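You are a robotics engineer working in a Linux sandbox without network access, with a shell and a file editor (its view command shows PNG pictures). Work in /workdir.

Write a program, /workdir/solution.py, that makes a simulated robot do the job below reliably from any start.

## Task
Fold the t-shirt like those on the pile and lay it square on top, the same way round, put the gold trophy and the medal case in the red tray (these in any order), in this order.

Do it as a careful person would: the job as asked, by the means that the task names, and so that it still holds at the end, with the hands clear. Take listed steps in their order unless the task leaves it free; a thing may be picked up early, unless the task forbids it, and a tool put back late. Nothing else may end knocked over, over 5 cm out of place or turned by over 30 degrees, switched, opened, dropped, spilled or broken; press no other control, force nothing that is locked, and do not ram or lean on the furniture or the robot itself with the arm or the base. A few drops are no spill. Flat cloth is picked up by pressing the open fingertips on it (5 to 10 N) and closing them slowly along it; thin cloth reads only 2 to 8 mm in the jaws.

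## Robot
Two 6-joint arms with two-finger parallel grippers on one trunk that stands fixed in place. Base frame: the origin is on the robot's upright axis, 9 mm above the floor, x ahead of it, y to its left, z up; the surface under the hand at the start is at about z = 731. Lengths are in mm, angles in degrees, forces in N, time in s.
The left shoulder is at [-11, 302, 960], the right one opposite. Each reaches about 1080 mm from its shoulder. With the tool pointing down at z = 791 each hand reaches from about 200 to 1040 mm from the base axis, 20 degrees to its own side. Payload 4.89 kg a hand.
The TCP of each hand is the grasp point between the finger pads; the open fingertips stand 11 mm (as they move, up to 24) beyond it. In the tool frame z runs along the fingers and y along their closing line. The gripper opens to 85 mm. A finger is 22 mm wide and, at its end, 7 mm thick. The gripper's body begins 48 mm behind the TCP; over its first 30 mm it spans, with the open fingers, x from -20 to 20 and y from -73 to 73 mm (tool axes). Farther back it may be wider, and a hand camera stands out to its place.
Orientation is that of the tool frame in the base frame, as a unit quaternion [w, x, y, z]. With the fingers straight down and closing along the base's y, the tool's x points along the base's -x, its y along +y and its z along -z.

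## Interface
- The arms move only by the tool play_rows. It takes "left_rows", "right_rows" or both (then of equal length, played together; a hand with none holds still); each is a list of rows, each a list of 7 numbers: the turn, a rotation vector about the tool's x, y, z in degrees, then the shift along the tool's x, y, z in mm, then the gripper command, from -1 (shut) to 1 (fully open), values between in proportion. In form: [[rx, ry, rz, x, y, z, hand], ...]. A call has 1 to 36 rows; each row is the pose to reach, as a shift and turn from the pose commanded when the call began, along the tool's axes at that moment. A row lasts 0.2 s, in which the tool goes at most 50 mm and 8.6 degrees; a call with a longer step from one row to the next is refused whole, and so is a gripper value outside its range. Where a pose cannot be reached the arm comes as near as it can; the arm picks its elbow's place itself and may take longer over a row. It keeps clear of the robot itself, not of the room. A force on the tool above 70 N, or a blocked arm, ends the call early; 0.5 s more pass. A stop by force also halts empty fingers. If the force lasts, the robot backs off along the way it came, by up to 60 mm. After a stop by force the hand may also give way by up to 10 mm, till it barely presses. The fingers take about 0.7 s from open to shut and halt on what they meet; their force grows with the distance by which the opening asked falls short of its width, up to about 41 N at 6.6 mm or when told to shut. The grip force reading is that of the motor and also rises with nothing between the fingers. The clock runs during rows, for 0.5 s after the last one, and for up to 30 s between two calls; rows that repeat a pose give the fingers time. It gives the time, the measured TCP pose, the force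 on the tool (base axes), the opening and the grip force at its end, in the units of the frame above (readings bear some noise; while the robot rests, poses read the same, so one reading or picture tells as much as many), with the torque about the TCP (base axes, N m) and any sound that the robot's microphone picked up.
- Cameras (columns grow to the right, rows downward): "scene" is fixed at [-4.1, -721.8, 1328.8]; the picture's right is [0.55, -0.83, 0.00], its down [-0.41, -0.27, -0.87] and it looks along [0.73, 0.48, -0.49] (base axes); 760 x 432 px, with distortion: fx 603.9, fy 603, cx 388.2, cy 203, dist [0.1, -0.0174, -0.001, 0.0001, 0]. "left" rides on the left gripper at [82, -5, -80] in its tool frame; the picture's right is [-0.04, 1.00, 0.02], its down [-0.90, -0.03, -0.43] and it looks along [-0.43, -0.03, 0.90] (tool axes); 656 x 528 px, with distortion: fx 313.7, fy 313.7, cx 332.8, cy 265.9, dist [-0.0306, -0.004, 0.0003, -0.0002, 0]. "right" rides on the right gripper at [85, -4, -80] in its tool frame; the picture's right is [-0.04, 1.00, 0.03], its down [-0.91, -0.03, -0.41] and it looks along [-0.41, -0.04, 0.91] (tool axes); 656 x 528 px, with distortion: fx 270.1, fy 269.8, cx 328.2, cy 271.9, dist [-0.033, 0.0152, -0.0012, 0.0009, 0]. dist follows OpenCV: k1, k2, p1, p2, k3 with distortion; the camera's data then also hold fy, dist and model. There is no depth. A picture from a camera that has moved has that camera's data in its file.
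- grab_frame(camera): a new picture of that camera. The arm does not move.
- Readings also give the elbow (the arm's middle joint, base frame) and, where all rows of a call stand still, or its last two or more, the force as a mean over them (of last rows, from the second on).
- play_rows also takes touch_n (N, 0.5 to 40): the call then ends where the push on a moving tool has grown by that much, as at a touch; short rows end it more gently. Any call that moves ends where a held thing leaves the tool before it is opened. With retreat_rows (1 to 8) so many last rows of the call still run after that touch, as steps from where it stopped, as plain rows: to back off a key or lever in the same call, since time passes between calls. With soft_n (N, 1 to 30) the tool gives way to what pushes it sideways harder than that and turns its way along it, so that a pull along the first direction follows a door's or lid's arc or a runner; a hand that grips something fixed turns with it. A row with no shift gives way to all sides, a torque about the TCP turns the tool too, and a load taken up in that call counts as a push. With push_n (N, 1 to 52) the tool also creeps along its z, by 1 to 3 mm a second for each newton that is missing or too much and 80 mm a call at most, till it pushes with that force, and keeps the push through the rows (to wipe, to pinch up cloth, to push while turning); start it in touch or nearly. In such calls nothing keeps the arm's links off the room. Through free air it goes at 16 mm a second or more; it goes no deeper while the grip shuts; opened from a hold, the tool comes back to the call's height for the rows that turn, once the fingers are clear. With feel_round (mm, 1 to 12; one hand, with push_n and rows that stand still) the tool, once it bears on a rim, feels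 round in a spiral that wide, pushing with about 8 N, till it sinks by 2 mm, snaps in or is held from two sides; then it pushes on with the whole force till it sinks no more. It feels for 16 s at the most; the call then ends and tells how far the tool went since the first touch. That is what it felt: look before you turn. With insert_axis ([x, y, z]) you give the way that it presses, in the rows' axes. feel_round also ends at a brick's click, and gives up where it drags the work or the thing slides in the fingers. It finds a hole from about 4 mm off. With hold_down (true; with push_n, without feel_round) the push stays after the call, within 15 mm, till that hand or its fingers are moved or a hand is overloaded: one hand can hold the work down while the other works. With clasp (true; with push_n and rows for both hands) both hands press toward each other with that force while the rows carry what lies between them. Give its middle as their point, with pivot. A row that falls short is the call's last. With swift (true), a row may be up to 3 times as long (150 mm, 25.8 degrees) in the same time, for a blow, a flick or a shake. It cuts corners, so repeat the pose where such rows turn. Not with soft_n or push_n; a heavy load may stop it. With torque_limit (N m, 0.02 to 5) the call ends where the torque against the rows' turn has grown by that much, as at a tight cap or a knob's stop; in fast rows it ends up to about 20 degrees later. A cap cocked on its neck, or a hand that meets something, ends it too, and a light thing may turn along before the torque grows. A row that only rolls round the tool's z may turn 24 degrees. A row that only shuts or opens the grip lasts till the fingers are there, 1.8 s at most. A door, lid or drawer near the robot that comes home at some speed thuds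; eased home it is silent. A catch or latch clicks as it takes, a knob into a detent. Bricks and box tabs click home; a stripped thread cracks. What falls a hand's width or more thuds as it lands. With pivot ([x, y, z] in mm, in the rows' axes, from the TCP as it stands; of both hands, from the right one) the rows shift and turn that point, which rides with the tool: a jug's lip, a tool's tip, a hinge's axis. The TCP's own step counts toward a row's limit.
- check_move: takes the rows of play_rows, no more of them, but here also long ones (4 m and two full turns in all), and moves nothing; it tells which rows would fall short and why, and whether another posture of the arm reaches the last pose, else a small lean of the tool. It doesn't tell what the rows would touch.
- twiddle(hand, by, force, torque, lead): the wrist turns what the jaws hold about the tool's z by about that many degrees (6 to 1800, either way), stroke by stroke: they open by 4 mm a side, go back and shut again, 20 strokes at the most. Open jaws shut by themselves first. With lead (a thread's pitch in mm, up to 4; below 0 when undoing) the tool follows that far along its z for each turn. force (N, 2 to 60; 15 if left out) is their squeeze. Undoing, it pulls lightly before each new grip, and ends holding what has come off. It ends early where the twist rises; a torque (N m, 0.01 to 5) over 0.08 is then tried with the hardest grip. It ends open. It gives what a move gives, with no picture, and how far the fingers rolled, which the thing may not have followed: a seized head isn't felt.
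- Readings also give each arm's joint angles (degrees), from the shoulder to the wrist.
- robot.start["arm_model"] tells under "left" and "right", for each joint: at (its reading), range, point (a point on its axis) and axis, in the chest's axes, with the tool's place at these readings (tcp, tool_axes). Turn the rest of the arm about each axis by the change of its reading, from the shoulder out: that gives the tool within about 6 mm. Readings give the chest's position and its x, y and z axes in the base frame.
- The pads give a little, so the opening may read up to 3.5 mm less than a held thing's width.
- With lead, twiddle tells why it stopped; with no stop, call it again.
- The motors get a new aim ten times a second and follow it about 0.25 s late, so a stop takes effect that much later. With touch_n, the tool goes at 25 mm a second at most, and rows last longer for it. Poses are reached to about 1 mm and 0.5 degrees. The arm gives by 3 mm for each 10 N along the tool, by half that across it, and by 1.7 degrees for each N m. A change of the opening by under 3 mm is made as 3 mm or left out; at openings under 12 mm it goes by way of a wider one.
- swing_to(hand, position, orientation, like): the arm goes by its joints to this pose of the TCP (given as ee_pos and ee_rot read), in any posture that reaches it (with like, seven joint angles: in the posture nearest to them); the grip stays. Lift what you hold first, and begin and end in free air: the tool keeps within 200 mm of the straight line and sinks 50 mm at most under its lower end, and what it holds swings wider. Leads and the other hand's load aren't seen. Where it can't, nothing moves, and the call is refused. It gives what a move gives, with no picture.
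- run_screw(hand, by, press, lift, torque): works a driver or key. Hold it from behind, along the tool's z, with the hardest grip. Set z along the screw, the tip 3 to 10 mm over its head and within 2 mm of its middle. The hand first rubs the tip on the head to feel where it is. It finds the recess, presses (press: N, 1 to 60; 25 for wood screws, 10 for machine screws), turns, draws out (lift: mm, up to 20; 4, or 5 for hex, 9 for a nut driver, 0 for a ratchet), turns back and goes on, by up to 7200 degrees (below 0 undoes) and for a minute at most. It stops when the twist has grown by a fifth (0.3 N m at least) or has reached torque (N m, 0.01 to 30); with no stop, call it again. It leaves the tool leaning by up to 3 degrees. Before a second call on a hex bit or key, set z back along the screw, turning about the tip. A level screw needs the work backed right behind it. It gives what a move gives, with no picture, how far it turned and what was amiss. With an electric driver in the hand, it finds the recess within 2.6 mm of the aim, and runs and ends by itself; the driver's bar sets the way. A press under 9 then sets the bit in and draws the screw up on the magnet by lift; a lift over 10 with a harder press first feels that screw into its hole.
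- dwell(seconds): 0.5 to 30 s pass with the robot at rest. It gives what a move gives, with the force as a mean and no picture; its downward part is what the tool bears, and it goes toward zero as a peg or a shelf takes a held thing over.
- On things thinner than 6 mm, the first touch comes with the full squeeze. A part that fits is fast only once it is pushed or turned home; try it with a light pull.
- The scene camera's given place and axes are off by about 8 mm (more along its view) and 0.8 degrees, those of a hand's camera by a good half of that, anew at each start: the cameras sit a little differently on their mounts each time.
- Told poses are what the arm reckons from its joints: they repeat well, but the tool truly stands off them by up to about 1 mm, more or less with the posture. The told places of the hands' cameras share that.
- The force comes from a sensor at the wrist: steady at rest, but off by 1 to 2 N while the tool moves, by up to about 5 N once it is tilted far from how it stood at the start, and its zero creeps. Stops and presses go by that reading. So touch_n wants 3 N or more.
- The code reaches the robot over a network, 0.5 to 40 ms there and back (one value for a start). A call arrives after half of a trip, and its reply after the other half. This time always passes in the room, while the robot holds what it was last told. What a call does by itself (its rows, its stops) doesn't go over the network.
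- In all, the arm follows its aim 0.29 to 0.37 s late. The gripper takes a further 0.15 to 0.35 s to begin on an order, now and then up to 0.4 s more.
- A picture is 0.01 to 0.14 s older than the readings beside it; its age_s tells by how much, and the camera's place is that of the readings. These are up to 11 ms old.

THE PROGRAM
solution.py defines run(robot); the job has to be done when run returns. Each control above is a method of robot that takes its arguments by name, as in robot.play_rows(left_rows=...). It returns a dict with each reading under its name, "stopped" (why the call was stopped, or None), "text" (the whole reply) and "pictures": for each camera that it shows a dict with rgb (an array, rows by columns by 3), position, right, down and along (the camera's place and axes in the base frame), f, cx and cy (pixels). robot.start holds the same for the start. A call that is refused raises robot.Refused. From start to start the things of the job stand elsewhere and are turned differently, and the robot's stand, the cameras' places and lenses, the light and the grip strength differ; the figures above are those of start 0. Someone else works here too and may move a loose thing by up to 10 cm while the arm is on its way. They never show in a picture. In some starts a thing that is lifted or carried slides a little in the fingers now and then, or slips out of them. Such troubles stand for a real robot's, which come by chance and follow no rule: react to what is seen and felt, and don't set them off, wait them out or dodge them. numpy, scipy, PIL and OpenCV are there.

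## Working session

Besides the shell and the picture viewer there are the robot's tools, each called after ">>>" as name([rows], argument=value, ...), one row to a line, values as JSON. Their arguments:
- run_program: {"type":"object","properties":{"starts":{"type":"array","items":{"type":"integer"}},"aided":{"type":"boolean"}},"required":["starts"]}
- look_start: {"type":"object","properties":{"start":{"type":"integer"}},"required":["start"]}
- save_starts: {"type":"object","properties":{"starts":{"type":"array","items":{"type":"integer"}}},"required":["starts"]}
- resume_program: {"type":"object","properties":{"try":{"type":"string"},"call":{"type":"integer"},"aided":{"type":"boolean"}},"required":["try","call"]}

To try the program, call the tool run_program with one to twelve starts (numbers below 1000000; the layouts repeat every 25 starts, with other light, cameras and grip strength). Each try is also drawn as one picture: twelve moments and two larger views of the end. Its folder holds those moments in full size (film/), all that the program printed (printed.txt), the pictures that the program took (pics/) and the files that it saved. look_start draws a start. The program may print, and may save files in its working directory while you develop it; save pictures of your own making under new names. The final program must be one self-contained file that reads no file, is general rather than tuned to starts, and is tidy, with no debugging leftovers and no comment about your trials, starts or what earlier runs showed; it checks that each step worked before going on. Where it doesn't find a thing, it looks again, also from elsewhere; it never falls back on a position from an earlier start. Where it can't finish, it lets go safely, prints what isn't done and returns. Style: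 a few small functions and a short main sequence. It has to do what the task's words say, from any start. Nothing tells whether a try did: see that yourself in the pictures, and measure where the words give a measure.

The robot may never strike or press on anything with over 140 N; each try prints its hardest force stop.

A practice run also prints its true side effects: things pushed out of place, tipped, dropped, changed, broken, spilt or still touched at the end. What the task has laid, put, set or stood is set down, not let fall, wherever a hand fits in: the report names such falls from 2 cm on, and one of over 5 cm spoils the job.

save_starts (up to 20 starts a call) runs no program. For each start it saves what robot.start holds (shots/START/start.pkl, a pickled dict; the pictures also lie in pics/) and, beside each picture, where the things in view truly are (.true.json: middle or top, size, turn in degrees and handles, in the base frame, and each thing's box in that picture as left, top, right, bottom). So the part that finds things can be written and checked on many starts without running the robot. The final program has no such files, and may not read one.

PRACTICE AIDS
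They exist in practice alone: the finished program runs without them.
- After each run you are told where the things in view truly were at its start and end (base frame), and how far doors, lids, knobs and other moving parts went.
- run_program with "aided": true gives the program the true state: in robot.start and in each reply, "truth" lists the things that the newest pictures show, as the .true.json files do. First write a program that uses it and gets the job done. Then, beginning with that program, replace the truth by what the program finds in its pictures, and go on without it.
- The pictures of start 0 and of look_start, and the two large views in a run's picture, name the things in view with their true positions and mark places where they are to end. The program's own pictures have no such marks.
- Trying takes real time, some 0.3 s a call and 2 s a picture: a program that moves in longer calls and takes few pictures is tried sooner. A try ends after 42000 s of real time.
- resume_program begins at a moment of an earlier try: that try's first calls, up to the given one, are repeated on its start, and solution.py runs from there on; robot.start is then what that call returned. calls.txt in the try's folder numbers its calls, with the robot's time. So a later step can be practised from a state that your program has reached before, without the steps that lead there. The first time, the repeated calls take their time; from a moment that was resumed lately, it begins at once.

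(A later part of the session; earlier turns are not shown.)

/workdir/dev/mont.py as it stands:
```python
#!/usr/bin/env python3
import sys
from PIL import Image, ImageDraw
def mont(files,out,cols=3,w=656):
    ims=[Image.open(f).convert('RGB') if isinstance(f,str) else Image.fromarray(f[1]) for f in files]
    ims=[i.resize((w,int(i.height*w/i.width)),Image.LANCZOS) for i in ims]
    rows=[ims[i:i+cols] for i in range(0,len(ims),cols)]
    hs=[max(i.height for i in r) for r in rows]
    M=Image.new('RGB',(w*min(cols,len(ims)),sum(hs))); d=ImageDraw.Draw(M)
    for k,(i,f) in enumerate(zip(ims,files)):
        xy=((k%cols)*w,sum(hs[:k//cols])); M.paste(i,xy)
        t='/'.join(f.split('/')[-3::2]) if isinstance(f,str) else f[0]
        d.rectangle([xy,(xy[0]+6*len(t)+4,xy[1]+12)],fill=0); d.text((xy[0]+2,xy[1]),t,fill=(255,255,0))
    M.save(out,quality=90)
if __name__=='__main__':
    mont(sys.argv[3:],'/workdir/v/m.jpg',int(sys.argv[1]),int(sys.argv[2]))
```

>>> run_program(starts=[0,4,5,7,8,11,12,14,15,16,22,24], aided=true)

```text
start 0: the program ran to its end; ended at 144 s after 66 calls; force stops 0; side effects: none; picture: runs/008_start0/film.png
truly, at the start (base frame, mm): green t-shirt middle [655.0, 11.0, 739.0], its own corners (two of the hem, then the upper outer ends) [[404.0, -124.0, 739.0], [448.0, 206.0, 739.0], [802.0, 235.0, 739.0], [740.0, -252.0, 739.0]], the middle of its top edge [853.0, -13.0, 739.0], 100% lying open; gold trophy middle [611.0, -381.0, 772.0], turned 62.0 degrees; prize tray top [625.0, -500.0, 741.0], turned -98.0 degrees; medal case middle [711.0, -344.0, 748.0], turned -15.0 degrees; red tray middle [625.0, -500.0, 749.0], turned -98.0 degrees; cream folding board middle [649.0, 8.0, 734.0], turned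 -98.0 degrees; small prize board middle [631.0, -435.0, 734.0], turned -102.0 degrees; folded green t-shirt middle [414.0, -407.0, 768.0], turned -102.0 degrees; orange duster middle [784.0, -584.0, 753.0], its own corners [[803.0, -570.0, 738.0], [849.0, -669.0, 739.0], [844.0, -568.0, 786.0], [688.0, -469.0, 764.0]], 35% lying open; folded green t-shirt middle [424.0, -408.0, 747.0], turned -105.0 degrees; white shirt board middle [420.0, -403.0, 734.0], turned -104.0 degrees; blue dish middle [812.0, -594.0, 745.0], turned -97.0 degrees
truly, at the end (base frame, mm): green t-shirt middle [414.0, -403.0, 790.0], its own corners (two of the hem, then the upper outer ends) [[518.0, -380.0, 791.0], [507.0, -459.0, 789.0], [465.0, -382.0, 786.0], [447.0, -448.0, 794.0]], the middle of its top edge [514.0, -424.0, 788.0], 28% lying open; gold trophy middle [611.0, -381.0, 772.0], turned 62.0 degrees; prize tray top [625.0, -500.0, 741.0], turned -98.0 degrees; medal case middle [711.0, -344.0, 748.0], turned -15.0 degrees; folded green t-shirt middle [414.0, -407.0, 768.0], turned -102.0 degrees; folded green t-shirt middle [424.0, -408.0, 747.0], turned -105.0 degrees; white shirt board middle [420.0, -403.0, 734.0], turned -104.0 degrees; small prize board middle [631.0, -435.0, 734.0], turned -102.0 degrees; red tray middle [625.0, -500.0, 749.0], turned -98.0 degrees

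start 4: the program ran to its end; ended at 126 s after 61 calls; force stops 0; side effects: none; picture: runs/008_start4/film.png
truly, at the start (base frame, mm): green t-shirt middle [672.0, 29.0, 748.0], its own corners (two of the hem, then the upper outer ends) [[424.0, -100.0, 747.0], [467.0, 227.0, 747.0], [823.0, 262.0, 748.0], [748.0, -237.0, 748.0]], the middle of its top edge [873.0, 0.0, 747.0], 100% lying open; gold trophy middle [666.0, -317.0, 777.0], turned -107.0 degrees; prize tray top [654.0, -482.0, 749.0], turned 77.0 degrees; medal case middle [741.0, -326.0, 756.0], turned 26.0 degrees; cream folding board middle [667.0, 31.0, 743.0], turned -98.0 degrees; red tray middle [654.0, -482.0, 757.0], turned 77.0 degrees; small prize board middle [672.0, -431.0, 742.0], turned -108.0 degrees; orange duster middle [794.0, -583.0, 763.0], its own corners [[813.0, -570.0, 746.0], [853.0, -659.0, 750.0], [851.0, -558.0, 784.0], [728.0, -455.0, 765.0]], 32% lying open; folded green t-shirt middle [446.0, -382.0, 776.0], turned -96.0 degrees; folded green t-shirt middle [459.0, -377.0, 755.0], turned -98.0 degrees; blue dish middle [820.0, -597.0, 754.0], turned -104.0 degrees; white shirt board middle [451.0, -378.0, 742.0], turned -97.0 degrees
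truly, at the end (base frame, mm): green t-shirt middle [458.0, -380.0, 797.0], its own corners (two of the hem, then the upper outer ends) [[582.0, -310.0, 780.0], [558.0, -444.0, 795.0], [493.0, -365.0, 791.0], [539.0, -346.0, 795.0]], the middle of its top edge [550.0, -397.0, 793.0], 30% lying open; gold trophy middle [666.0, -317.0, 777.0], turned -107.0 degrees; prize tray top [654.0, -482.0, 749.0], turned 77.0 degrees; medal case middle [741.0, -326.0, 756.0], turned 26.0 degrees; folded green t-shirt middle [446.0, -382.0, 776.0], turned -96.0 degrees; folded green t-shirt middle [459.0, -377.0, 755.0], turned -98.0 degrees; white shirt board middle [451.0, -378.0, 742.0], turned -97.0 degrees; red tray middle [654.0, -482.0, 757.0], turned 77.0 degrees; small prize board middle [672.0, -431.0, 742.0], turned -108.0 degrees

start 5: the program ran to its end; ended at 143 s after 65 calls; force stops 0; side effects: none; picture: runs/008_start5/film.png
truly, at the start (base frame, mm): green t-shirt middle [544.0, 273.0, 754.0], its own corners (two of the hem, then the upper outer ends) [[381.0, 38.0, 754.0], [270.0, 352.0, 754.0], [568.0, 549.0, 755.0], [737.0, 73.0, 755.0]], the middle of its top edge [735.0, 340.0, 754.0], 100% lying open; gold trophy middle [747.0, -104.0, 786.0], turned -146.0 degrees; prize tray top [793.0, -229.0, 756.0], turned 105.0 degrees; medal case middle [792.0, -43.0, 762.0], turned -10.0 degrees; red tray middle [793.0, -229.0, 763.0], turned 105.0 degrees; cream folding board middle [538.0, 270.0, 749.0], turned -71.0 degrees; folded green t-shirt middle [535.0, -164.0, 783.0], turned -80.0 degrees; small prize board middle [776.0, -162.0, 749.0], turned -75.0 degrees; folded green t-shirt middle [545.0, -163.0, 762.0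], turned -83.0 degrees; white shirt board middle [540.0, -158.0, 749.0], turned -82.0 degrees; orange duster middle [960.0, -203.0, 769.0], its own corners [[970.0, -182.0, 753.0], [1048.0, -238.0, 756.0], [997.0, -153.0, 794.0], [839.0, -122.0, 786.0]], 31% lying open; blue dish middle [989.0, -202.0, 760.0], turned -74.0 degrees
truly, at the end (base frame, mm): green t-shirt middle [540.0, -165.0, 805.0], its own corners (two of the hem, then the upper outer ends) [[640.0, -99.0, 811.0], [646.0, -183.0, 804.0], [583.0, -139.0, 798.0], [598.0, -185.0, 808.0]], the middle of its top edge [640.0, -161.0, 803.0], 28% lying open; gold trophy middle [747.0, -104.0, 786.0], turned -146.0 degrees; prize tray top [793.0, -229.0, 756.0], turned 105.0 degrees; medal case middle [792.0, -43.0, 762.0], turned -10.0 degrees; folded green t-shirt middle [535.0, -164.0, 783.0], turned -80.0 degrees; folded green t-shirt middle [545.0, -163.0, 762.0], turned -83.0 degrees; cream folding board middle [538.0, 270.0, 749.0], turned -71.0 degrees; white shirt board middle [540.0, -158.0, 749.0], turned -82.0 degrees; small prize board middle [776.0, -162.0, 749.0], turned -75.0 degrees; red tray middle [793.0, -229.0, 763.0], turned 105.0 degrees

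start 7: the program ran to its end; ended at 136 s after 64 calls; force stops 0; side effects: none; picture: runs/008_start7/film.png
truly, at the start (base frame, mm): green t-shirt middle [557.0, 41.0, 757.0], its own corners (two of the hem, then the upper outer ends) [[311.0, -81.0, 759.0], [353.0, 240.0, 757.0], [709.0, 273.0, 757.0], [632.0, -226.0, 757.0]], the middle of its top edge [757.0, 10.0, 756.0], 100% lying open; gold trophy middle [572.0, -356.0, 790.0], turned -141.0 degrees; prize tray top [566.0, -469.0, 759.0], turned 77.0 degrees; medal case middle [608.0, -265.0, 766.0], turned -102.0 degrees; red tray middle [566.0, -469.0, 766.0], turned 77.0 degrees; cream folding board middle [551.0, 42.0, 752.0], turned -99.0 degrees; small prize board middle [580.0, -404.0, 752.0], turned -103.0 degrees; folded green t-shirt middle [371.0, -382.0, 785.0], turned -101.0 degrees; folded green t-shirt middle [381.0, -383.0, 764.0], turned -104.0 degrees; orange duster middle [735.0, -533.0, 773.0], its own corners [[751.0, -520.0, 756.0], [797.0, -605.0, 759.0], [794.0, -515.0, 807.0], [669.0, -408.0, 797.0]], 30% lying open; white shirt board middle [377.0, -379.0, 751.0], turned -102.0 degrees; blue dish middle [760.0, -545.0, 765.0], turned -100.0 degrees
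truly, at the end (base frame, mm): green t-shirt middle [477.0, -240.0, 777.0], its own corners (two of the hem, then the upper outer ends) [[562.0, -219.0, 775.0], [584.0, -124.0, 767.0], [516.0, -271.0, 759.0], [291.0, -302.0, 797.0]], the middle of its top edge [534.0, -281.0, 797.0], 29% lying open; gold trophy middle [572.0, -356.0, 790.0], turned -141.0 degrees; prize tray top [566.0, -469.0, 759.0], turned 77.0 degrees; medal case middle [608.0, -258.0, 765.0], turned -103.0 degrees; folded green t-shirt middle [371.0, -382.0, 785.0], turned -101.0 degrees; folded green t-shirt middle [381.0, -383.0, 764.0], turned -104.0 degrees; white shirt board middle [377.0, -379.0, 751.0], turned -102.0 degrees; small prize board middle [580.0, -404.0, 752.0], turned -103.0 degrees; red tray middle [566.0, -469.0, 766.0], turned 77.0 degrees

start 8: the program ran to its end; ended at 136 s after 62 calls; force stops 0; side effects: none; picture: runs/008_start8/film.png
truly, at the start (base frame, mm): green t-shirt middle [638.0, 227.0, 747.0], its own corners (two of the hem, then the upper outer ends) [[443.0, 18.0, 747.0], [378.0, 345.0, 747.0], [701.0, 496.0, 748.0], [799.0, 1.0, 748.0]], the middle of its top edge [836.0, 266.0, 747.0], 100% lying open; gold trophy middle [805.0, -98.0, 782.0], turned 142.0 degrees; prize tray top [837.0, -281.0, 749.0], turned 99.0 degrees; medal case middle [850.0, -82.0, 756.0], turned -160.0 degrees; cream folding board middle [632.0, 225.0, 742.0], turned -79.0 degrees; folded green t-shirt middle [586.0, -217.0, 776.0], turned -83.0 degrees; folded green t-shirt middle [595.0, -215.0, 755.0], turned -86.0 degrees; white shirt board middle [590.0, -212.0, 742.0], turned -85.0 degrees; red tray middle [837.0, -281.0, 756.0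], turned 99.0 degrees; small prize board middle [817.0, -205.0, 742.0], turned -81.0 degrees
truly, at the end (base frame, mm): green t-shirt middle [573.0, -219.0, 799.0], its own corners (two of the hem, then the upper outer ends) [[620.0, -156.0, 796.0], [636.0, -313.0, 796.0], [616.0, -169.0, 790.0], [618.0, -261.0, 797.0]], the middle of its top edge [707.0, -191.0, 773.0], 32% lying open; gold trophy middle [805.0, -98.0, 782.0], turned 142.0 degrees; prize tray top [837.0, -281.0, 749.0], turned 99.0 degrees; medal case middle [850.0, -82.0, 756.0], turned -160.0 degrees; folded green t-shirt middle [586.0, -217.0, 776.0], turned -83.0 degrees; folded green t-shirt middle [595.0, -215.0, 755.0], turned -86.0 degrees; white shirt board middle [590.0, -212.0, 742.0], turned -85.0 degrees; cream folding board middle [632.0, 225.0, 742.0], turned -79.0 degrees; small prize board middle [817.0, -205.0, 742.0], turned -81.0 degrees; red tray middle [837.0, -281.0, 756.0], turned 99.0 degrees

start 11: the program ran to its end; ended at 148 s after 64 calls; force stops 0; side effects: none; picture: runs/008_start11/film.png
truly, at the start (base frame, mm): green t-shirt middle [575.0, 269.0, 744.0], its own corners (two of the hem, then the upper outer ends) [[405.0, 40.0, 743.0], [304.0, 357.0, 744.0], [608.0, 544.0, 744.0], [761.0, 64.0, 744.0]], the middle of its top edge [768.0, 331.0, 743.0], 100% lying open; gold trophy middle [727.0, -119.0, 778.0], turned 150.0 degrees; prize tray top [741.0, -234.0, 745.0], turned 94.0 degrees; medal case middle [756.0, -44.0, 752.0], turned 178.0 degrees; folded green t-shirt middle [516.0, -212.0, 772.0], turned -75.0 degrees; cream folding board middle [569.0, 267.0, 739.0], turned -72.0 degrees; folded green t-shirt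 middle [525.0, -206.0, 751.0], turned -77.0 degrees; white shirt board middle [520.0, -206.0, 738.0], turned -76.0 degrees; red tray middle [741.0, -234.0, 752.0], turned 94.0 degrees; small prize board middle [736.0, -161.0, 738.0], turned -86.0 degrees
truly, at the end (base frame, mm): green t-shirt middle [505.0, -216.0, 794.0], its own corners (two of the hem, then the upper outer ends) [[529.0, -146.0, 787.0], [564.0, -292.0, 786.0], [550.0, -192.0, 784.0], [565.0, -213.0, 793.0]], the middle of its top edge [630.0, -174.0, 761.0], 32% lying open; gold trophy middle [727.0, -119.0, 778.0], turned 150.0 degrees; prize tray top [741.0, -234.0, 745.0], turned 94.0 degrees; medal case middle [756.0, -44.0, 752.0], turned 178.0 degrees; folded green t-shirt middle [516.0, -212.0, 772.0], turned -75.0 degrees; folded green t-shirt middle [525.0, -206.0, 751.0], turned -77.0 degrees; white shirt board middle [520.0, -206.0, 738.0], turned -76.0 degrees; cream folding board middle [569.0, 267.0, 739.0], turned -72.0 degrees; red tray middle [741.0, -234.0, 752.0], turned 94.0 degrees; small prize board middle [736.0, -161.0, 738.0], turned -86.0 degrees

start 12: the program ran to its end; ended at 132 s after 61 calls; force stops 0; side effects: none; picture: runs/008_start12/film.png
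truly, at the start (base frame, mm): green t-shirt middle [645.0, 217.0, 747.0], its own corners (two of the hem, then the upper outer ends) [[422.0, 38.0, 747.0], [404.0, 371.0, 747.0], [746.0, 475.0, 748.0], [773.0, -29.0, 748.0]], the middle of its top edge [847.0, 228.0, 747.0], 100% lying open; gold trophy middle [700.0, -133.0, 777.0], turned 64.0 degrees; prize tray top [759.0, -309.0, 749.0], turned 93.0 degrees; medal case middle [777.0, -135.0, 755.0], turned 1.0 degrees; folded green t-shirt middle [528.0, -230.0, 776.0], turned -87.0 degrees; folded green t-shirt middle [538.0, -227.0, 755.0], turned -90.0 degrees; white shirt board middle [533.0, -225.0, 742.0], turned -88.0 degrees; red tray middle [759.0, -309.0, 757.0], turned 93.0 degrees; small prize board middle [755.0, -244.0, 742.0], turned -87.0 degrees; cream folding board middle [638.0, 217.0, 742.0], turned -87.0 degrees; orange duster middle [928.0, -362.0, 764.0], its own corners [[940.0, -345.0, 746.0], [1004.0, -418.0, 750.0], [982.0, -334.0, 799.0], [834.0, -256.0, 786.0]], 30% lying open
truly, at the end (base frame, mm): green t-shirt middle [547.0, -176.0, 796.0], its own corners (two of the hem, then the upper outer ends) [[610.0, -115.0, 778.0], [641.0, -127.0, 778.0], [561.0, -125.0, 788.0], [590.0, -214.0, 800.0]], the middle of its top edge [640.0, -133.0, 786.0], 24% lying open; gold trophy middle [700.0, -133.0, 777.0], turned 64.0 degrees; prize tray top [759.0, -309.0, 749.0], turned 93.0 degrees; medal case middle [777.0, -135.0, 755.0], turned 1.0 degrees; folded green t-shirt middle [528.0, -230.0, 776.0], turned -87.0 degrees; folded green t-shirt middle [538.0, -227.0, 755.0], turned -90.0 degrees; white shirt board middle [533.0, -225.0, 742.0], turned -88.0 degrees; cream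 folding board middle [638.0, 217.0, 742.0], turned -87.0 degrees; small prize board middle [755.0, -244.0, 742.0], turned -87.0 degrees; red tray middle [759.0, -309.0, 757.0], turned 93.0 degrees

start 14: the program ran to its end; ended at 140 s after 61 calls; force stops 0; side effects: none; picture: runs/008_start14/film.png
truly, at the start (base frame, mm): green t-shirt middle [700.0, 257.0, 749.0], its own corners (two of the hem, then the upper outer ends) [[481.0, 74.0, 749.0], [457.0, 406.0, 749.0], [796.0, 517.0, 750.0], [833.0, 14.0, 750.0]], the middle of its top edge [902.0, 272.0, 749.0], 100% lying open; gold trophy middle [858.0, -137.0, 784.0], turned -2.0 degrees; prize tray top [855.0, -246.0, 752.0], turned 91.0 degrees; medal case middle [890.0, -62.0, 758.0], turned 85.0 degrees; folded green t-shirt middle [624.0, -185.0, 779.0], turned -90.0 degrees; folded green t-shirt middle [634.0, -187.0, 758.0], turned -92.0 degrees; white shirt board middle [629.0, -181.0, 745.0], turned -91.0 degrees; red tray middle [855.0, -246.0, 758.0], turned 91.0 degrees; cream folding board middle [694.0, 257.0, 744.0], turned -86.0 degrees; small prize board middle [853.0, -178.0, 745.0], turned -89.0 degrees; orange duster middle [1033.0, -242.0, 766.0], its own corners [[1045.0, -225.0, 749.0], [1116.0, -289.0, 752.0], [1079.0, -209.0, 805.0], [932.0, -141.0, 784.0]], 31% lying open
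truly, at the end (base frame, mm): green t-shirt middle [626.0, -188.0, 801.0], its own corners (two of the hem, then the upper outer ends) [[699.0, -89.0, 793.0], [694.0, -266.0, 800.0], [667.0, -160.0, 794.0], [686.0, -230.0, 805.0]], the middle of its top edge [747.0, -200.0, 772.0], 32% lying open; gold trophy middle [858.0, -137.0, 784.0], turned -2.0 degrees; prize tray top [855.0, -246.0, 752.0], turned 91.0 degrees; medal case middle [890.0, -62.0, 758.0], turned 85.0 degrees; folded green t-shirt middle [624.0, -185.0, 779.0], turned -90.0 degrees; folded green t-shirt middle [634.0, -187.0, 758.0], turned -92.0 degrees; white shirt board middle [629.0, -181.0, 745.0], turned -91.0 degrees; cream folding board middle [694.0, 257.0, 744.0], turned -86.0 degrees; red tray middle [855.0, -246.0, 758.0], turned 91.0 degrees; small prize board middle [853.0, -178.0, 745.0], turned -89.0 degrees

start 15: the program crashed; ended at 52 s after 34 calls; force stops 1, the hardest at 141 N; side effects: club tee is still touched; picture: runs/008_start15/film.png
truly, at the start (base frame, mm): green t-shirt middle [551.0, 220.0, 745.0], its own corners (two of the hem, then the upper outer ends) [[325.0, 46.0, 743.0], [313.0, 379.0, 743.0], [657.0, 476.0, 746.0], [674.0, -28.0, 746.0]], the middle of its top edge [753.0, 227.0, 745.0], 100% lying open; gold trophy middle [751.0, -162.0, 775.0], turned 136.0 degrees; prize tray top [726.0, -302.0, 746.0], turned 93.0 degrees; medal case middle [684.0, -130.0, 752.0], turned 134.0 degrees; red tray middle [726.0, -302.0, 753.0], turned 93.0 degrees; small prize board middle [725.0, -239.0, 739.0], turned -85.0 degrees; folded green t-shirt middle [506.0, -278.0, 774.0], turned -82.0 degrees; cream folding board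 middle [544.0, 220.0, 740.0], turned -88.0 degrees; orange duster middle [899.0, -283.0, 759.0], its own corners [[913.0, -269.0, 743.0], [983.0, -348.0, 745.0], [954.0, -251.0, 790.0], [783.0, -196.0, 756.0]], 36% lying open; folded green t-shirt middle [516.0, -273.0, 752.0], turned -85.0 degrees; white shirt board middle [511.0, -272.0, 740.0], turned -83.0 degrees; blue dish middle [928.0, -287.0, 751.0], turned -82.0 degrees
truly, at the end (base frame, mm): green t-shirt middle [537.0, -355.0, 852.0], its own corners (two of the hem, then the upper outer ends) [[432.0, -427.0, 854.0], [444.0, -415.0, 865.0], [495.0, -272.0, 802.0], [548.0, -324.0, 785.0]], the middle of its top edge [619.0, -358.0, 791.0], 26% lying open; gold trophy middle [751.0, -162.0, 775.0], turned 136.0 degrees; prize tray top [726.0, -302.0, 746.0], turned 93.0 degrees; medal case middle [684.0, -130.0, 752.0], turned 134.0 degrees; folded green t-shirt middle [506.0, -278.0, 774.0], turned -82.0 degrees; folded green t-shirt middle [516.0, -273.0, 752.0], turned -85.0 degrees; white shirt board middle [511.0, -272.0, 740.0], turned -83.0 degrees; red tray middle [726.0, -302.0, 753.0], turned 93.0 degrees; small prize board middle [725.0, -239.0, 739.0], turned -85.0 degrees; cream folding board middle [544.0, 220.0, 740.0], turned -88.0 degrees
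Traceback (most recent call last):
  File "solution.py", line 473, in run
    def run(robot): _run(Logged(robot))
                    ~~~~^^^^^^^^^^^^^^^
  File "solution.py", line 423, in run
    F, k, miss = fit_shirt(see_cloth(rig, F).outline, [F], SHIRT if s < 0 else SHIRT[SHIRT[:, 1] > -55]); print('fit', W.local(F.origin), F.yaw - W.yaw, k, np.mean(miss < 4))
                           ~~~~~~~~~^^^^^^^^
  File "solution.py", line 336, in see_cloth
    sight = search(rig, "left", "t-shirt", find_cloth, spot.moved(0, 0, z=thickness), height)
  File "solution.py", line 322, in search
    raise Trouble(f"the {name} can't be found")
<run_path>.Trouble: the t-shirt can't be found

start 16: the program ran to its end; ended at 143 s after 62 calls; force stops 0; side effects: none; picture: runs/008_start16/film.png
truly, at the start (base frame, mm): green t-shirt middle [589.0, 230.0, 746.0], its own corners (two of the hem, then the upper outer ends) [[399.0, 17.0, 745.0], [327.0, 342.0, 746.0], [647.0, 501.0, 746.0], [756.0, 8.0, 746.0]], the middle of its top edge [787.0, 273.0, 745.0], 100% lying open; gold trophy middle [799.0, -145.0, 776.0], turned 94.0 degrees; prize tray top [814.0, -254.0, 748.0], turned 105.0 degrees; medal case middle [850.0, -80.0, 755.0], turned -31.0 degrees; folded green t-shirt middle [595.0, -256.0, 776.0], turned -81.0 degrees; folded green t-shirt middle [605.0, -255.0, 754.0], turned -83.0 degrees; white shirt board middle [599.0, -251.0, 741.0], turned -82.0 degrees; cream folding board middle [583.0, 228.0, 741.0], turned -78.0 degrees; red tray middle [814.0, -254.0, 756.0], turned 105.0 degrees; small prize board middle [814.0, -203.0, 741.0], turned -80.0 degrees
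truly, at the end (base frame, mm): green t-shirt middle [594.0, -253.0, 799.0], its own corners (two of the hem, then the upper outer ends) [[627.0, -160.0, 787.0], [652.0, -331.0, 794.0], [632.0, -240.0, 787.0], [674.0, -248.0, 787.0]], the middle of its top edge [715.0, -243.0, 760.0], 31% lying open; gold trophy middle [799.0, -145.0, 776.0], turned 94.0 degrees; prize tray top [814.0, -254.0, 748.0], turned 105.0 degrees; medal case middle [850.0, -80.0, 755.0], turned -31.0 degrees; folded green t-shirt middle [595.0, -256.0, 776.0], turned -81.0 degrees; folded green t-shirt middle [605.0, -255.0, 754.0], turned -83.0 degrees; white shirt board middle [599.0, -251.0, 741.0], turned -82.0 degrees; cream folding board middle [583.0, 228.0, 741.0], turned -78.0 degrees; red tray middle [814.0, -254.0, 756.0], turned 105.0 degrees; small prize board middle [814.0, -203.0, 741.0], turned -80.0 degrees

start 22: the program ran to its end; ended at 140 s after 62 calls; force stops 0; side effects: none; picture: runs/008_start22/film.png
truly, at the start (base frame, mm): green t-shirt middle [636.0, 221.0, 749.0], its own corners (two of the hem, then the upper outer ends) [[417.0, 38.0, 749.0], [393.0, 370.0, 749.0], [733.0, 481.0, 750.0], [768.0, -23.0, 750.0]], the middle of its top edge [838.0, 235.0, 749.0], 100% lying open; gold trophy middle [761.0, -175.0, 781.0], turned 0.0 degrees; prize tray top [765.0, -293.0, 751.0], turned 92.0 degrees; medal case middle [715.0, -117.0, 757.0], turned 98.0 degrees; folded green t-shirt middle [527.0, -249.0, 779.0], turned -87.0 degrees; cream folding board middle [630.0, 220.0, 744.0], turned -86.0 degrees; folded green t-shirt middle [537.0, -248.0, 758.0], turned -89.0 degrees; red tray middle [765.0, -293.0, 758.0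], turned 92.0 degrees; white shirt board middle [532.0, -244.0, 744.0], turned -88.0 degrees; small prize board middle [751.0, -234.0, 744.0], turned -83.0 degrees; orange duster middle [921.0, -265.0, 766.0], its own corners [[935.0, -248.0, 748.0], [1002.0, -319.0, 751.0], [967.0, -230.0, 804.0], [818.0, -166.0, 766.0]], 32% lying open; blue dish middle [951.0, -270.0, 756.0], turned -85.0 degrees
truly, at the end (base frame, mm): green t-shirt middle [534.0, -246.0, 800.0], its own corners (two of the hem, then the upper outer ends) [[636.0, -195.0, 799.0], [638.0, -285.0, 799.0], [569.0, -250.0, 794.0], [588.0, -265.0, 804.0]], the middle of its top edge [634.0, -240.0, 797.0], 28% lying open; gold trophy middle [761.0, -175.0, 781.0], turned 0.0 degrees; prize tray top [765.0, -293.0, 751.0], turned 92.0 degrees; medal case middle [715.0, -117.0, 757.0], turned 98.0 degrees; folded green t-shirt middle [527.0, -249.0, 779.0], turned -87.0 degrees; folded green t-shirt middle [537.0, -248.0, 758.0], turned -89.0 degrees; white shirt board middle [532.0, -244.0, 744.0], turned -88.0 degrees; cream folding board middle [630.0, 220.0, 744.0], turned -86.0 degrees; small prize board middle [751.0, -234.0, 744.0], turned -83.0 degrees; red tray middle [765.0, -293.0, 758.0], turned 92.0 degrees

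start 24: the program ran to its end; ended at 131 s after 64 calls; force stops 0; side effects: none; picture: runs/008_start24/film.png
truly, at the start (base frame, mm): green t-shirt middle [512.0, 117.0, 744.0], its own corners (two of the hem, then the upper outer ends) [[293.0, -67.0, 744.0], [268.0, 265.0, 744.0], [608.0, 377.0, 745.0], [645.0, -126.0, 745.0]], the middle of its top edge [714.0, 132.0, 744.0], 100% lying open; gold trophy middle [609.0, -295.0, 776.0], turned 138.0 degrees; prize tray top [639.0, -409.0, 747.0], turned 96.0 degrees; medal case middle [673.0, -221.0, 753.0], turned -53.0 degrees; red tray middle [639.0, -409.0, 754.0], turned 96.0 degrees; small prize board middle [638.0, -354.0, 740.0], turned -82.0 degrees; folded green t-shirt middle [407.0, -347.0, 773.0], turned -81.0 degrees; folded green t-shirt middle [418.0, -338.0, 752.0], turned -83.0 degrees; white shirt board middle [411.0, -341.0, 739.0], turned -82.0 degrees; cream folding board middle [506.0, 116.0, 739.0], turned -86.0 degrees; orange duster middle [811.0, -440.0, 760.0], its own corners [[824.0, -421.0, 743.0], [892.0, -490.0, 747.0], [858.0, -402.0, 791.0], [704.0, -351.0, 779.0]], 31% lying open; blue dish middle [840.0, -443.0, 752.0], turned -83.0 degrees
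truly, at the end (base frame, mm): green t-shirt middle [410.0, -343.0, 798.0], its own corners (two of the hem, then the upper outer ends) [[477.0, -284.0, 788.0], [505.0, -378.0, 789.0], [466.0, -293.0, 789.0], [465.0, -382.0, 806.0]], the middle of its top edge [524.0, -315.0, 772.0], 27% lying open; gold trophy middle [609.0, -295.0, 776.0], turned 138.0 degrees; prize tray top [639.0, -409.0, 747.0], turned 96.0 degrees; medal case middle [673.0, -221.0, 753.0], turned -53.0 degrees; folded green t-shirt middle [407.0, -347.0, 773.0], turned -81.0 degrees; white shirt board middle [411.0, -341.0, 739.0], turned -82.0 degrees; red tray middle [639.0, -409.0, 754.0], turned 96.0 degrees; small prize board middle [638.0, -354.0, 740.0], turned -82.0 degrees; cream folding board middle [506.0, 116.0, 739.0], turned -86.0 degrees
```

```bash
cd /workdir; cut -c1-260 runs/008_start15/log.txt | head -24; for s in 0 4 5 7 8 11 12 14 16 22 24; do echo == $s; grep -hv "^#\|^fit" runs/008_start$s/log.txt | sed 's/{.*//' | python3 -c "
import sys,re
print(' | '.join(re.sub(r'(\d+\.\d)\d+',r'\1',l.strip()) for l in sys.stdin))"; grep -h '!!' runs/008_start$s/log.txt | cut -c1-300; done; python3 dev/show.py 6 300 '008:R>54'
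```

```text
('A', 12, 0, 0, 20)
#1 t=2.1/1 l[ 670.6  244.3 1171.6] F-0.1 o85.1 r[ 520.3 -399.4 1028.4] F0.2 o85.1
#2 grab_frame left 750.0 [[325, 46, 743], [313, 379, 743], [657, 476, 746], [674, -28, 746]]
#3 t=3.9/4 l[ 562.1  228.1 1172.2] F0.2 o85.1 r[ 519.6 -399.7 1029.4] F-0.2 o85.1
#4 grab_frame left 750.0 [[325, 46, 743], [313, 379, 743], [657, 476, 746], [674, -28, 746]]
#5 t=5.2/6 l[ 537.1  227.1 1185. ] F0.0 o85.1 r[ 520.2 -400.7 1029.3] F-0.4 o85.1
#6 grab_frame left 750.0 [[325, 46, 743], [313, 379, 743], [657, 476, 746], [674, -28, 746]]
#7 t=8.6/10 l[ 538.8  222.  1144.6] F0.6 o85.1 r[ 520.  -399.7 1028.6] F0.3 o85.1
#8 grab_frame left 750.0 [[325, 46, 743], [313, 379, 743], [657, 476, 746], [674, -28, 746]]
#9 t=13.3/14 l[ 493.   363.1 1034.7] F0.0 o85.1 r[ 520.  -399.7 1028.7] F0.1 o85.1
#10 grab_frame left 750.0 [[325, 46, 743], [313, 379, 743], [657, 476, 746], [674, -28, 746]]
#11 t=17.1/18 l[ 521.4  606.3 1029.3] F0.1 o85.1 r[ 503.1  171.4 1126.5] F-0.3 o85.1
#12 grab_frame right 750.0 [[325, 46, 743], [313, 379, 743], [657, 476, 746], [674, -28, 746]]
#13 t=20.1/21 l[ 519.9  607.5 1029. ] F0.0 o85.1 r[ 500.7   22.5 1065.5] F0.0 o85.1
#14 grab_frame right 750.0 [[325, 46, 743], [313, 379, 743], [657, 476, 746], [674, -28, 746]]
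#15 t=22.8/24 r[457.7 223.7 798.2] F-0.7 o19.5
#16 t=24.7/25 push_n=5 r[457.7 223.1 784.9] F0.4 o19.5
#17 t=26.6/36 push_n=5 r[457.9 223.4 773.4] F0.3 o19.5
#18 t=28.2/50 push_n=5 r[458.4 224.3 767.9] F1.9 o19.5 !! stops so far: 1, the hardest at 141 N !! stopped in row 6 (right hand): the force on the tool passed its limit at 141 N (the readings are from after the stop); the commanded pose is now the measured one
#19 t=30.1/97 push_n=5 r[458.5 224.5 767.7] F4.9 o19.5 !! stops so far: 1, the hardest at 141 N
#20 t=31.6/130 r[458.5 224.  825.4] F-1.2 o19.5 !! stops so far: 1, the hardest at 141 N
board [537.9 227.  742.2] 1.938355141997364 [544.0, 220.0, 740.0] [737.0, 743.0] {'left': array([-4. ,  1. ,  6.7, -0.2, -0.1, -0.4]), 'right': array([ 4.5,  1.4, -1.4, -0.5,  0.3, -0. ])}
#21 t=36.5/234 l[ 538.4  226.9 1168.3] F-0.1 o85.1 r[ 518.9 -399.9 1029.3] F0.1 o84.5 !! stops so far: 1, the hardest at 141 N
#22 grab_frame left 1050.0 [[432, -428, 854], [439, -414, 866], [495, -272, 802], [548, -324, 785]]
== 0
('A', 6, 0, 0, 8) | board [650.7  10.3 737.6] -7.7 [649.0, 8.0, 734.0] [731.0, 737.0] | strip [-12.7  -3.4] -0.4 [449.8 184.4] | pack [-130.9    1.5] 0.5 [219.2 189.6] | pack [-125.9    0.2] 4.3 [224.9 192. ] | pile [ 411.7 -404.9  778.6] -11.9 [219.8 178.8] | lean -5.1 | lean -5.1 | end [9.2 0.7] 0.4 [235.1 201.6]
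== 4
('A', 12, 0, 0, 8) | board [658.4  24.4 746.2] -8.4 [667.0, 31.0, 743.0] [739.0, 746.0] | strip [1.9 7.7] 0.1 [447.6 183.4] | pack [-119.3    7.8] 4.0 [215.1 186.9] | pack [-118.3    8.7] 9.5 [224.8 180.4] | pile [ 445.1 -381.6  787.2] -5.2 [220.6 179.4] | lean 1.7 | lean 1.7 | end [8.8 4.7] -2.0 [236.6 221.6]
#47 t=99.0/1162 l[542.2  49.1 908.9] F-0.1 o85.3 r[ 519.5 -399.4 1029.8] F-0.9 o85.3 !! left hand out of reach, approached as far as the arm can: row 5 (row 5: joint 6 at its end (1 is at the shoulder); short by 7.0 mm and 8.0 degrees)
#49 t=100.0/1164 l[542.1  49.1 908.8] F0.1 o85.3 r[ 518.1 -400.  1029.7] F-0.7 o85.3 !! left hand out of reach, approached as far as the arm can: row 2 (row 2: joint 6 at its end (1 is at the shoulder); short by 17.0 mm and 8.0 degrees)
== 5
('A', 12, 45, 0, 8) | board [537.9 271.  753.7] 19.1 [538.0, 270.0, 749.0] [746.0, 752.0] | strip [-7.6 -5.2] -0.6 [447.7 181.6] | pack [-130.3   -4.7] -0.0 [226.8 185.3] | pack [-42.7   7.4] 9.4 [225.4 172.7] | pile [ 534.  -162.2  794.7] 9.9 [220.  178.5] | lean 10.0 | lean 10.0 | end [10.7 -8.9] -0.3 [239.3 209. ]
#30 t=58.9/416 l[566.  513.  909.3] F-0.5 o42.0 r[301.8 330.1 899.7] F0.1 o41.2 !! left hand out of reach, approached as far as the arm can: row 19 (row 19: the arm would meet the other arm; short by 21.0 mm and 0.0 degrees) !! right hand out of reach, approached as far as the arm can: row 19 (row 1
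== 7
('A', 6, 0, 0, 20) | board [552.   38.  755.4] -8.9 [551.0, 42.0, 752.0] [748.0, 755.0] | strip [-10.2 -29.9] -0.4 [447.8 249.5] | pack [-84.6  -3.4] -1.4 [286.2 199.3] | pack [-94.9  -5.1] 25.1 [285.4 196. ] | pile [ 370.  -381.5  796.4] -10.9 [220.4 179.3] | lean -20.6 | lean -20.6 | end [34.8 69.5] -1.0 [296.3 254.7]
== 8
('B', 6, 0, 0, 8) | board [623.7 224.8 746.2] 10.3 [632.0, 225.0, 742.0] [739.0, 745.0] | strip [ 0.6 -4.8] 0.5 [449.7 183.4] | drag 160.4 | pack [-47.4  -8.6] 2.0 [237.6 188.3] | pack [-46.5  -6.5] 5.5 [234.8 192.9] | pile [ 583.  -215.6  787.2] 6.5 [221.  184.2] | lean 30.0 | lean 30.0 | end [ 5.4 -4.1] 1.6 [257.4 206.2]
#48 t=107.9/1196 l[580.1 208.7 909.2] F-0.4 o85.3 r[ 519.3 -399.3 1029.9] F0.0 o85.3 !! left hand out of reach, approached as far as the arm can: row 5 (row 5: joint 6 at its end (1 is at the shoulder); short by 7.0 mm and 8.0 degrees)
#50 t=109.0/1198 l[579.8 207.6 909.1] F-0.3 o85.3 r[ 523.  -392.3 1030.8] F-0.3 o85.3 !! left hand out of reach, approached as far as the arm can: row 2 (row 2: joint 6 at its end (1 is at the shoulder); short by 10.0 mm and 8.0 degrees)
== 11
('B', 12, 0, 0, 8) | board [570.1 268.2 742.4] 18.1 [569.0, 267.0, 739.0] [735.0, 742.0] | strip [-6.7 -4.6] -0.3 [444.9 182.4] | drag 159.9 | pack [-53.3  -5.8] 0.0 [238.  188.3] | pack [-53.7  -4.7] 8.1 [239.7 175.8] | pile [ 513.9 -212.4  783.4] 15.5 [219.8 179.4] | lean 15.5 | lean 15.5 | end [ 4.2 -0.3] 1.0 [259.3 196.8]
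== 12
('A', 20, 0, 0, 8) | board [635.6 223.4 745.8] 2.9 [638.0, 217.0, 742.0] [739.0, 745.0] | strip [-10.1  -9.1] 0.6 [447.2 177.4] | pack [-135.3  -14.4] 0.1 [230.2 181.9] | pack [-132.8  -15.7] 2.0 [236.5 151.4] | pile [ 525.6 -228.3  786.8] 3.1 [218.5 178.2] | lean 10.0 | lean 10.0 | end [38.3 18.6] -0.0 [292.1 207.4]
#56 t=120.9/1381 l[422.  266.6 861.4] F-0.6 o4.0 r[434.8 121.7 860.1] F-0.6 o0.0 !! stopped in row 4 (right hand): the held thing left the tool; the commanded pose is now the measured one
== 14
('B', 12, 0, 0, 20) | board [697.1 255.5 748. ] 4.0 [694.0, 257.0, 744.0] [741.0, 747.0] | strip [-10.9  11.5] 3.0 [446.4 186.2] | drag 240.2 | pack [-144.3    5.7] 3.5 [231.9 191.4] | pack [-144.    9.] 7.4 [224.5 189.4] | pile [ 621.7 -182.7  789. ] 0.7 [220.2 179.6] | lean 30.0 | lean 30.0 | end [ 8.7 -2.2] -0.5 [237.8 213.7]
#46 t=105.5/1108 l[552.4 251.  820.5] F-0.3 o85.1 !! stopped in row 4 (left hand): the held thing left the tool; the commanded pose is now the measured one
#47 t=107.0/1109 l[552.5 249.7 900.9] F-0.3 o85.1 r[ 520.6 -399.7 1030.5] F-1.2 o85.1 !! left hand out of reach, approached as far as the arm can: row 4 (row 4: joint 6 at its end (1 is at the shoulder); short by 8.0 mm and 9.0 degrees)
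== 16
('B', 20, 0, 0, 8) | board [588.3 231.5 744.3] 12.4 [583.0, 228.0, 741.0] [738.0, 744.0] | strip [-13.2  -4.2] 0.8 [447.1 180.1] | drag 125.8 | pack [-25.7  -4.8] 1.0 [237.4 187.7] | pack [-25.3  -2. ] 7.3 [236.  153.1] | pile [ 593.1 -255.6  785.3] 9.3 [221.5 181.8] | lean 30.0 | lean 30.0 | end [ 6.9 -1.8] 3.2 [241.9 208.4]
#47 t=106.7/1228 l[563.8 221.8 801.5] F0.0 o85.2 !! stopped in row 4 (left hand): the held thing left the tool; the commanded pose is now the measured one
== 22
('A', 12, 0, 90, 8) | board [621.6 217.  747.7] 4.1 [630.0, 220.0, 744.0] [741.0, 747.0] | strip [ 2. -1.] -0.1 [447.  186.9] | pack [-119.7   -3.3] -0.7 [227.9 193. ] | pack [-118.3   -4.3] 3.7 [219.2 191.8] | pile [ 526.4 -248.2  788.7] 3.4 [220.8 180.3] | lean 10.0 | lean 10.0 | end [11.   2.6] -1.0 [239.5 208.9]
== 24
('B', 12, 45, 0, 8) | board [494.  122.2 742.7] 4.9 [506.0, 116.0, 739.0] [737.0, 742.0] | strip [ 2.1 -7.1] -0.4 [448.3 180. ] | drag 0.0 | pack [105.5 -13.1] -0.6 [229.1 185.3] | pack [ 18.1 -14.5] 4.8 [221.6 177.3] | pile [ 411.6 -343.9  783.7] 9.7 [213.  177.7] | lean -4.9 | lean -4.9 | end [4.3 2.4] -1.0 [239.3 193.7]
#48 t=102.1/1101 l[561.2 114.2 910.5] F-0.2 o85.1 r[ 520.9 -400.5 1029.7] F-0.3 o85.1 !! left hand out of reach, approached as far as the arm can: row 5 (row 5: joint 6 at its end (1 is at the shoulder); short by 6.0 mm and 6.0 degrees)
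#50 t=103.2/1103 l[560.4 113.9 910.5] F-0.1 o85.1 r[ 520.9 -400.5 1029.7] F-0.1 o85.1 !! left hand out of reach, approached as far as the arm can: row 2 (row 2: joint 6 at its end (1 is at the shoulder); short by 7.0 mm and 8.0 degrees)
#52 t=104.3/1105 l[559.3 113.3 911.1] F-0.2 o85.1 r[ 516.1 -397.  1029.9] F0.2 o85.1 !! left hand out of reach, approached as far as the arm can: row 2 (row 2: joint 6 at its end (1 is at the shoulder); short by 15.0 mm and 8.0 degrees)
25
```

View /workdir/v/m.jpg

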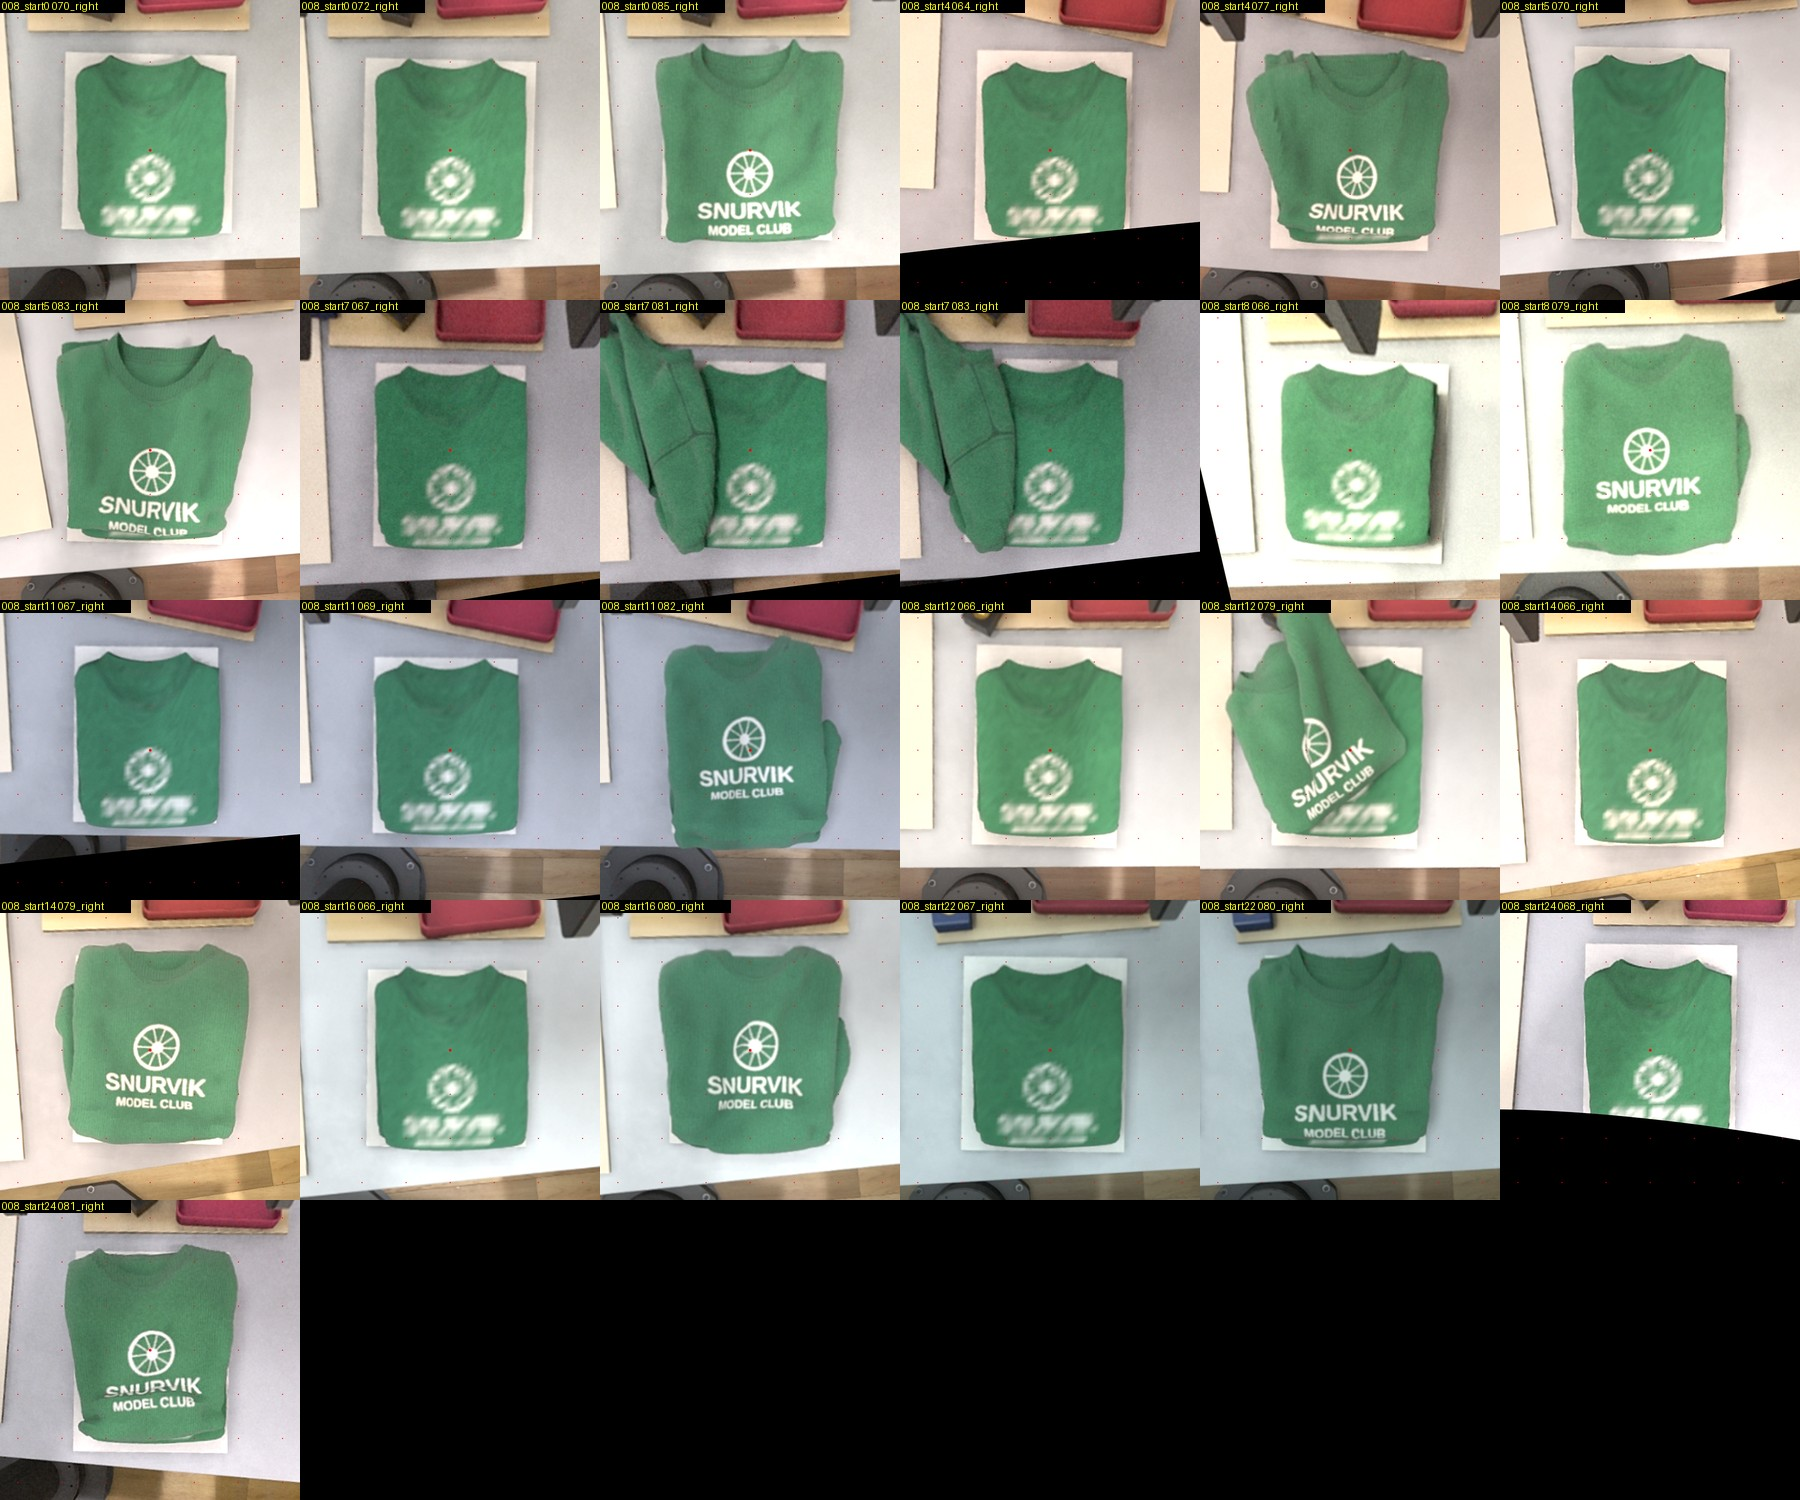

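```bash
cd /workdir && grep -h "hardest at" runs/005_*/log.txt | grep "stopped in" | cut -c1-260; for s in 0 4 5 7 8 11 12 14 16 22 24; do grep -h "push_n=5 " runs/008_start$s/log.txt | cut -d' ' -f2,4- | tr '\n' '|'; echo; done; ls runs/008_start15/film; python3 dev/mont.py 3 600 $(ls runs/008_start15/film/*.png | sed -n '6,11p')
```

```text
t=23.9/24 r[572.5  20.3 789. ] F0.5 o20.0|t=25.9/25 r[572.7  20.6 778.1] F0.5 o20.0|t=27.8/27 r[572.9  20.7 767.5] F0.8 o20.0|t=29.7/55 r[572.6  20.7 763.1] F5.5 o20.0|
t=21.7/23 r[578.2  35.1 785.5] F-0.2 o20.1|t=23.5/40 r[578.1  35.1 772.8] F0.6 o20.1|t=25.3/78 r[578.2  35.3 771.7] F4.9 o20.1|
t=24.4/26 r[462.4 245.4 793.8] F0.4 o20.4|t=26.2/36 r[462.2 245.3 784.4] F0.7 o20.4|t=28.0/56 r[462.4 245.6 779.7] F2.2 o20.4|t=29.8/95 r[462.6 245.7 779.2] F5.3 o20.4|
t=21.7/29 r[472.3  48.9 788. ] F0.5 o19.6|t=23.6/51 r[472.5  48.9 780.9] F4.8 o19.6|
t=22.7/22 r[545.7 210.9 785. ] F0.2 o19.7|t=24.5/37 r[545.7 210.6 773. ] F0.8 o19.7|t=26.4/78 r[545.9 211.1 771.7] F4.0 o19.7|
t=27.5/27 r[493.8 244.1 786.9] F0.6 o20.5|t=29.4/29 r[494.  244.2 775.9] F0.4 o20.5|t=31.4/58 r[494.  244.4 767.9] F5.3 o20.5|
t=23.8/25 r[555.9 218.9 786.8] F0.2 o20.5|t=25.6/33 r[555.6 218.5 774.7] F0.3 o20.5|t=27.4/63 r[555.9 218.7 771.3] F4.4 o20.5|
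t=23.3/23 r[616.7 250.6 786.9] F0.0 o19.6|t=25.2/36 r[616.7 250.8 774.7] F-0.1 o19.6|t=27.1/76 r[616.9 250.8 773.5] F4.3 o20.0|
t=24.8/25 r[509.5 214.5 788.2] F0.7 o20.5|t=26.7/31 r[509.8 214.8 776.8] F0.5 o20.5|t=28.6/58 r[509.9 215.  769.8] F6.2 o20.5|
t=24.6/25 r[541.7 211.1 786.6] F-0.1 o19.5|t=26.5/38 r[541.7 211.6 774.8] F1.0 o19.5|t=28.4/78 r[541.9 211.9 773.2] F5.0 o19.5|
t=23.6/25 r[414.4 114.8 786.2] F0.2 o20.1|t=25.5/26 r[414.3 114.6 775. ] F0.4 o20.1|t=27.4/50 r[414.5 114.5 768.2] F4.7 o20.1|
00_0s.png
01_5s.png
02_5s.png
03_13s.png
04_20s.png
05_27s.png
06_27s.png
07_36s.png
08_42s.png
09_49s.png
10_49s.png
11_52s.png
```

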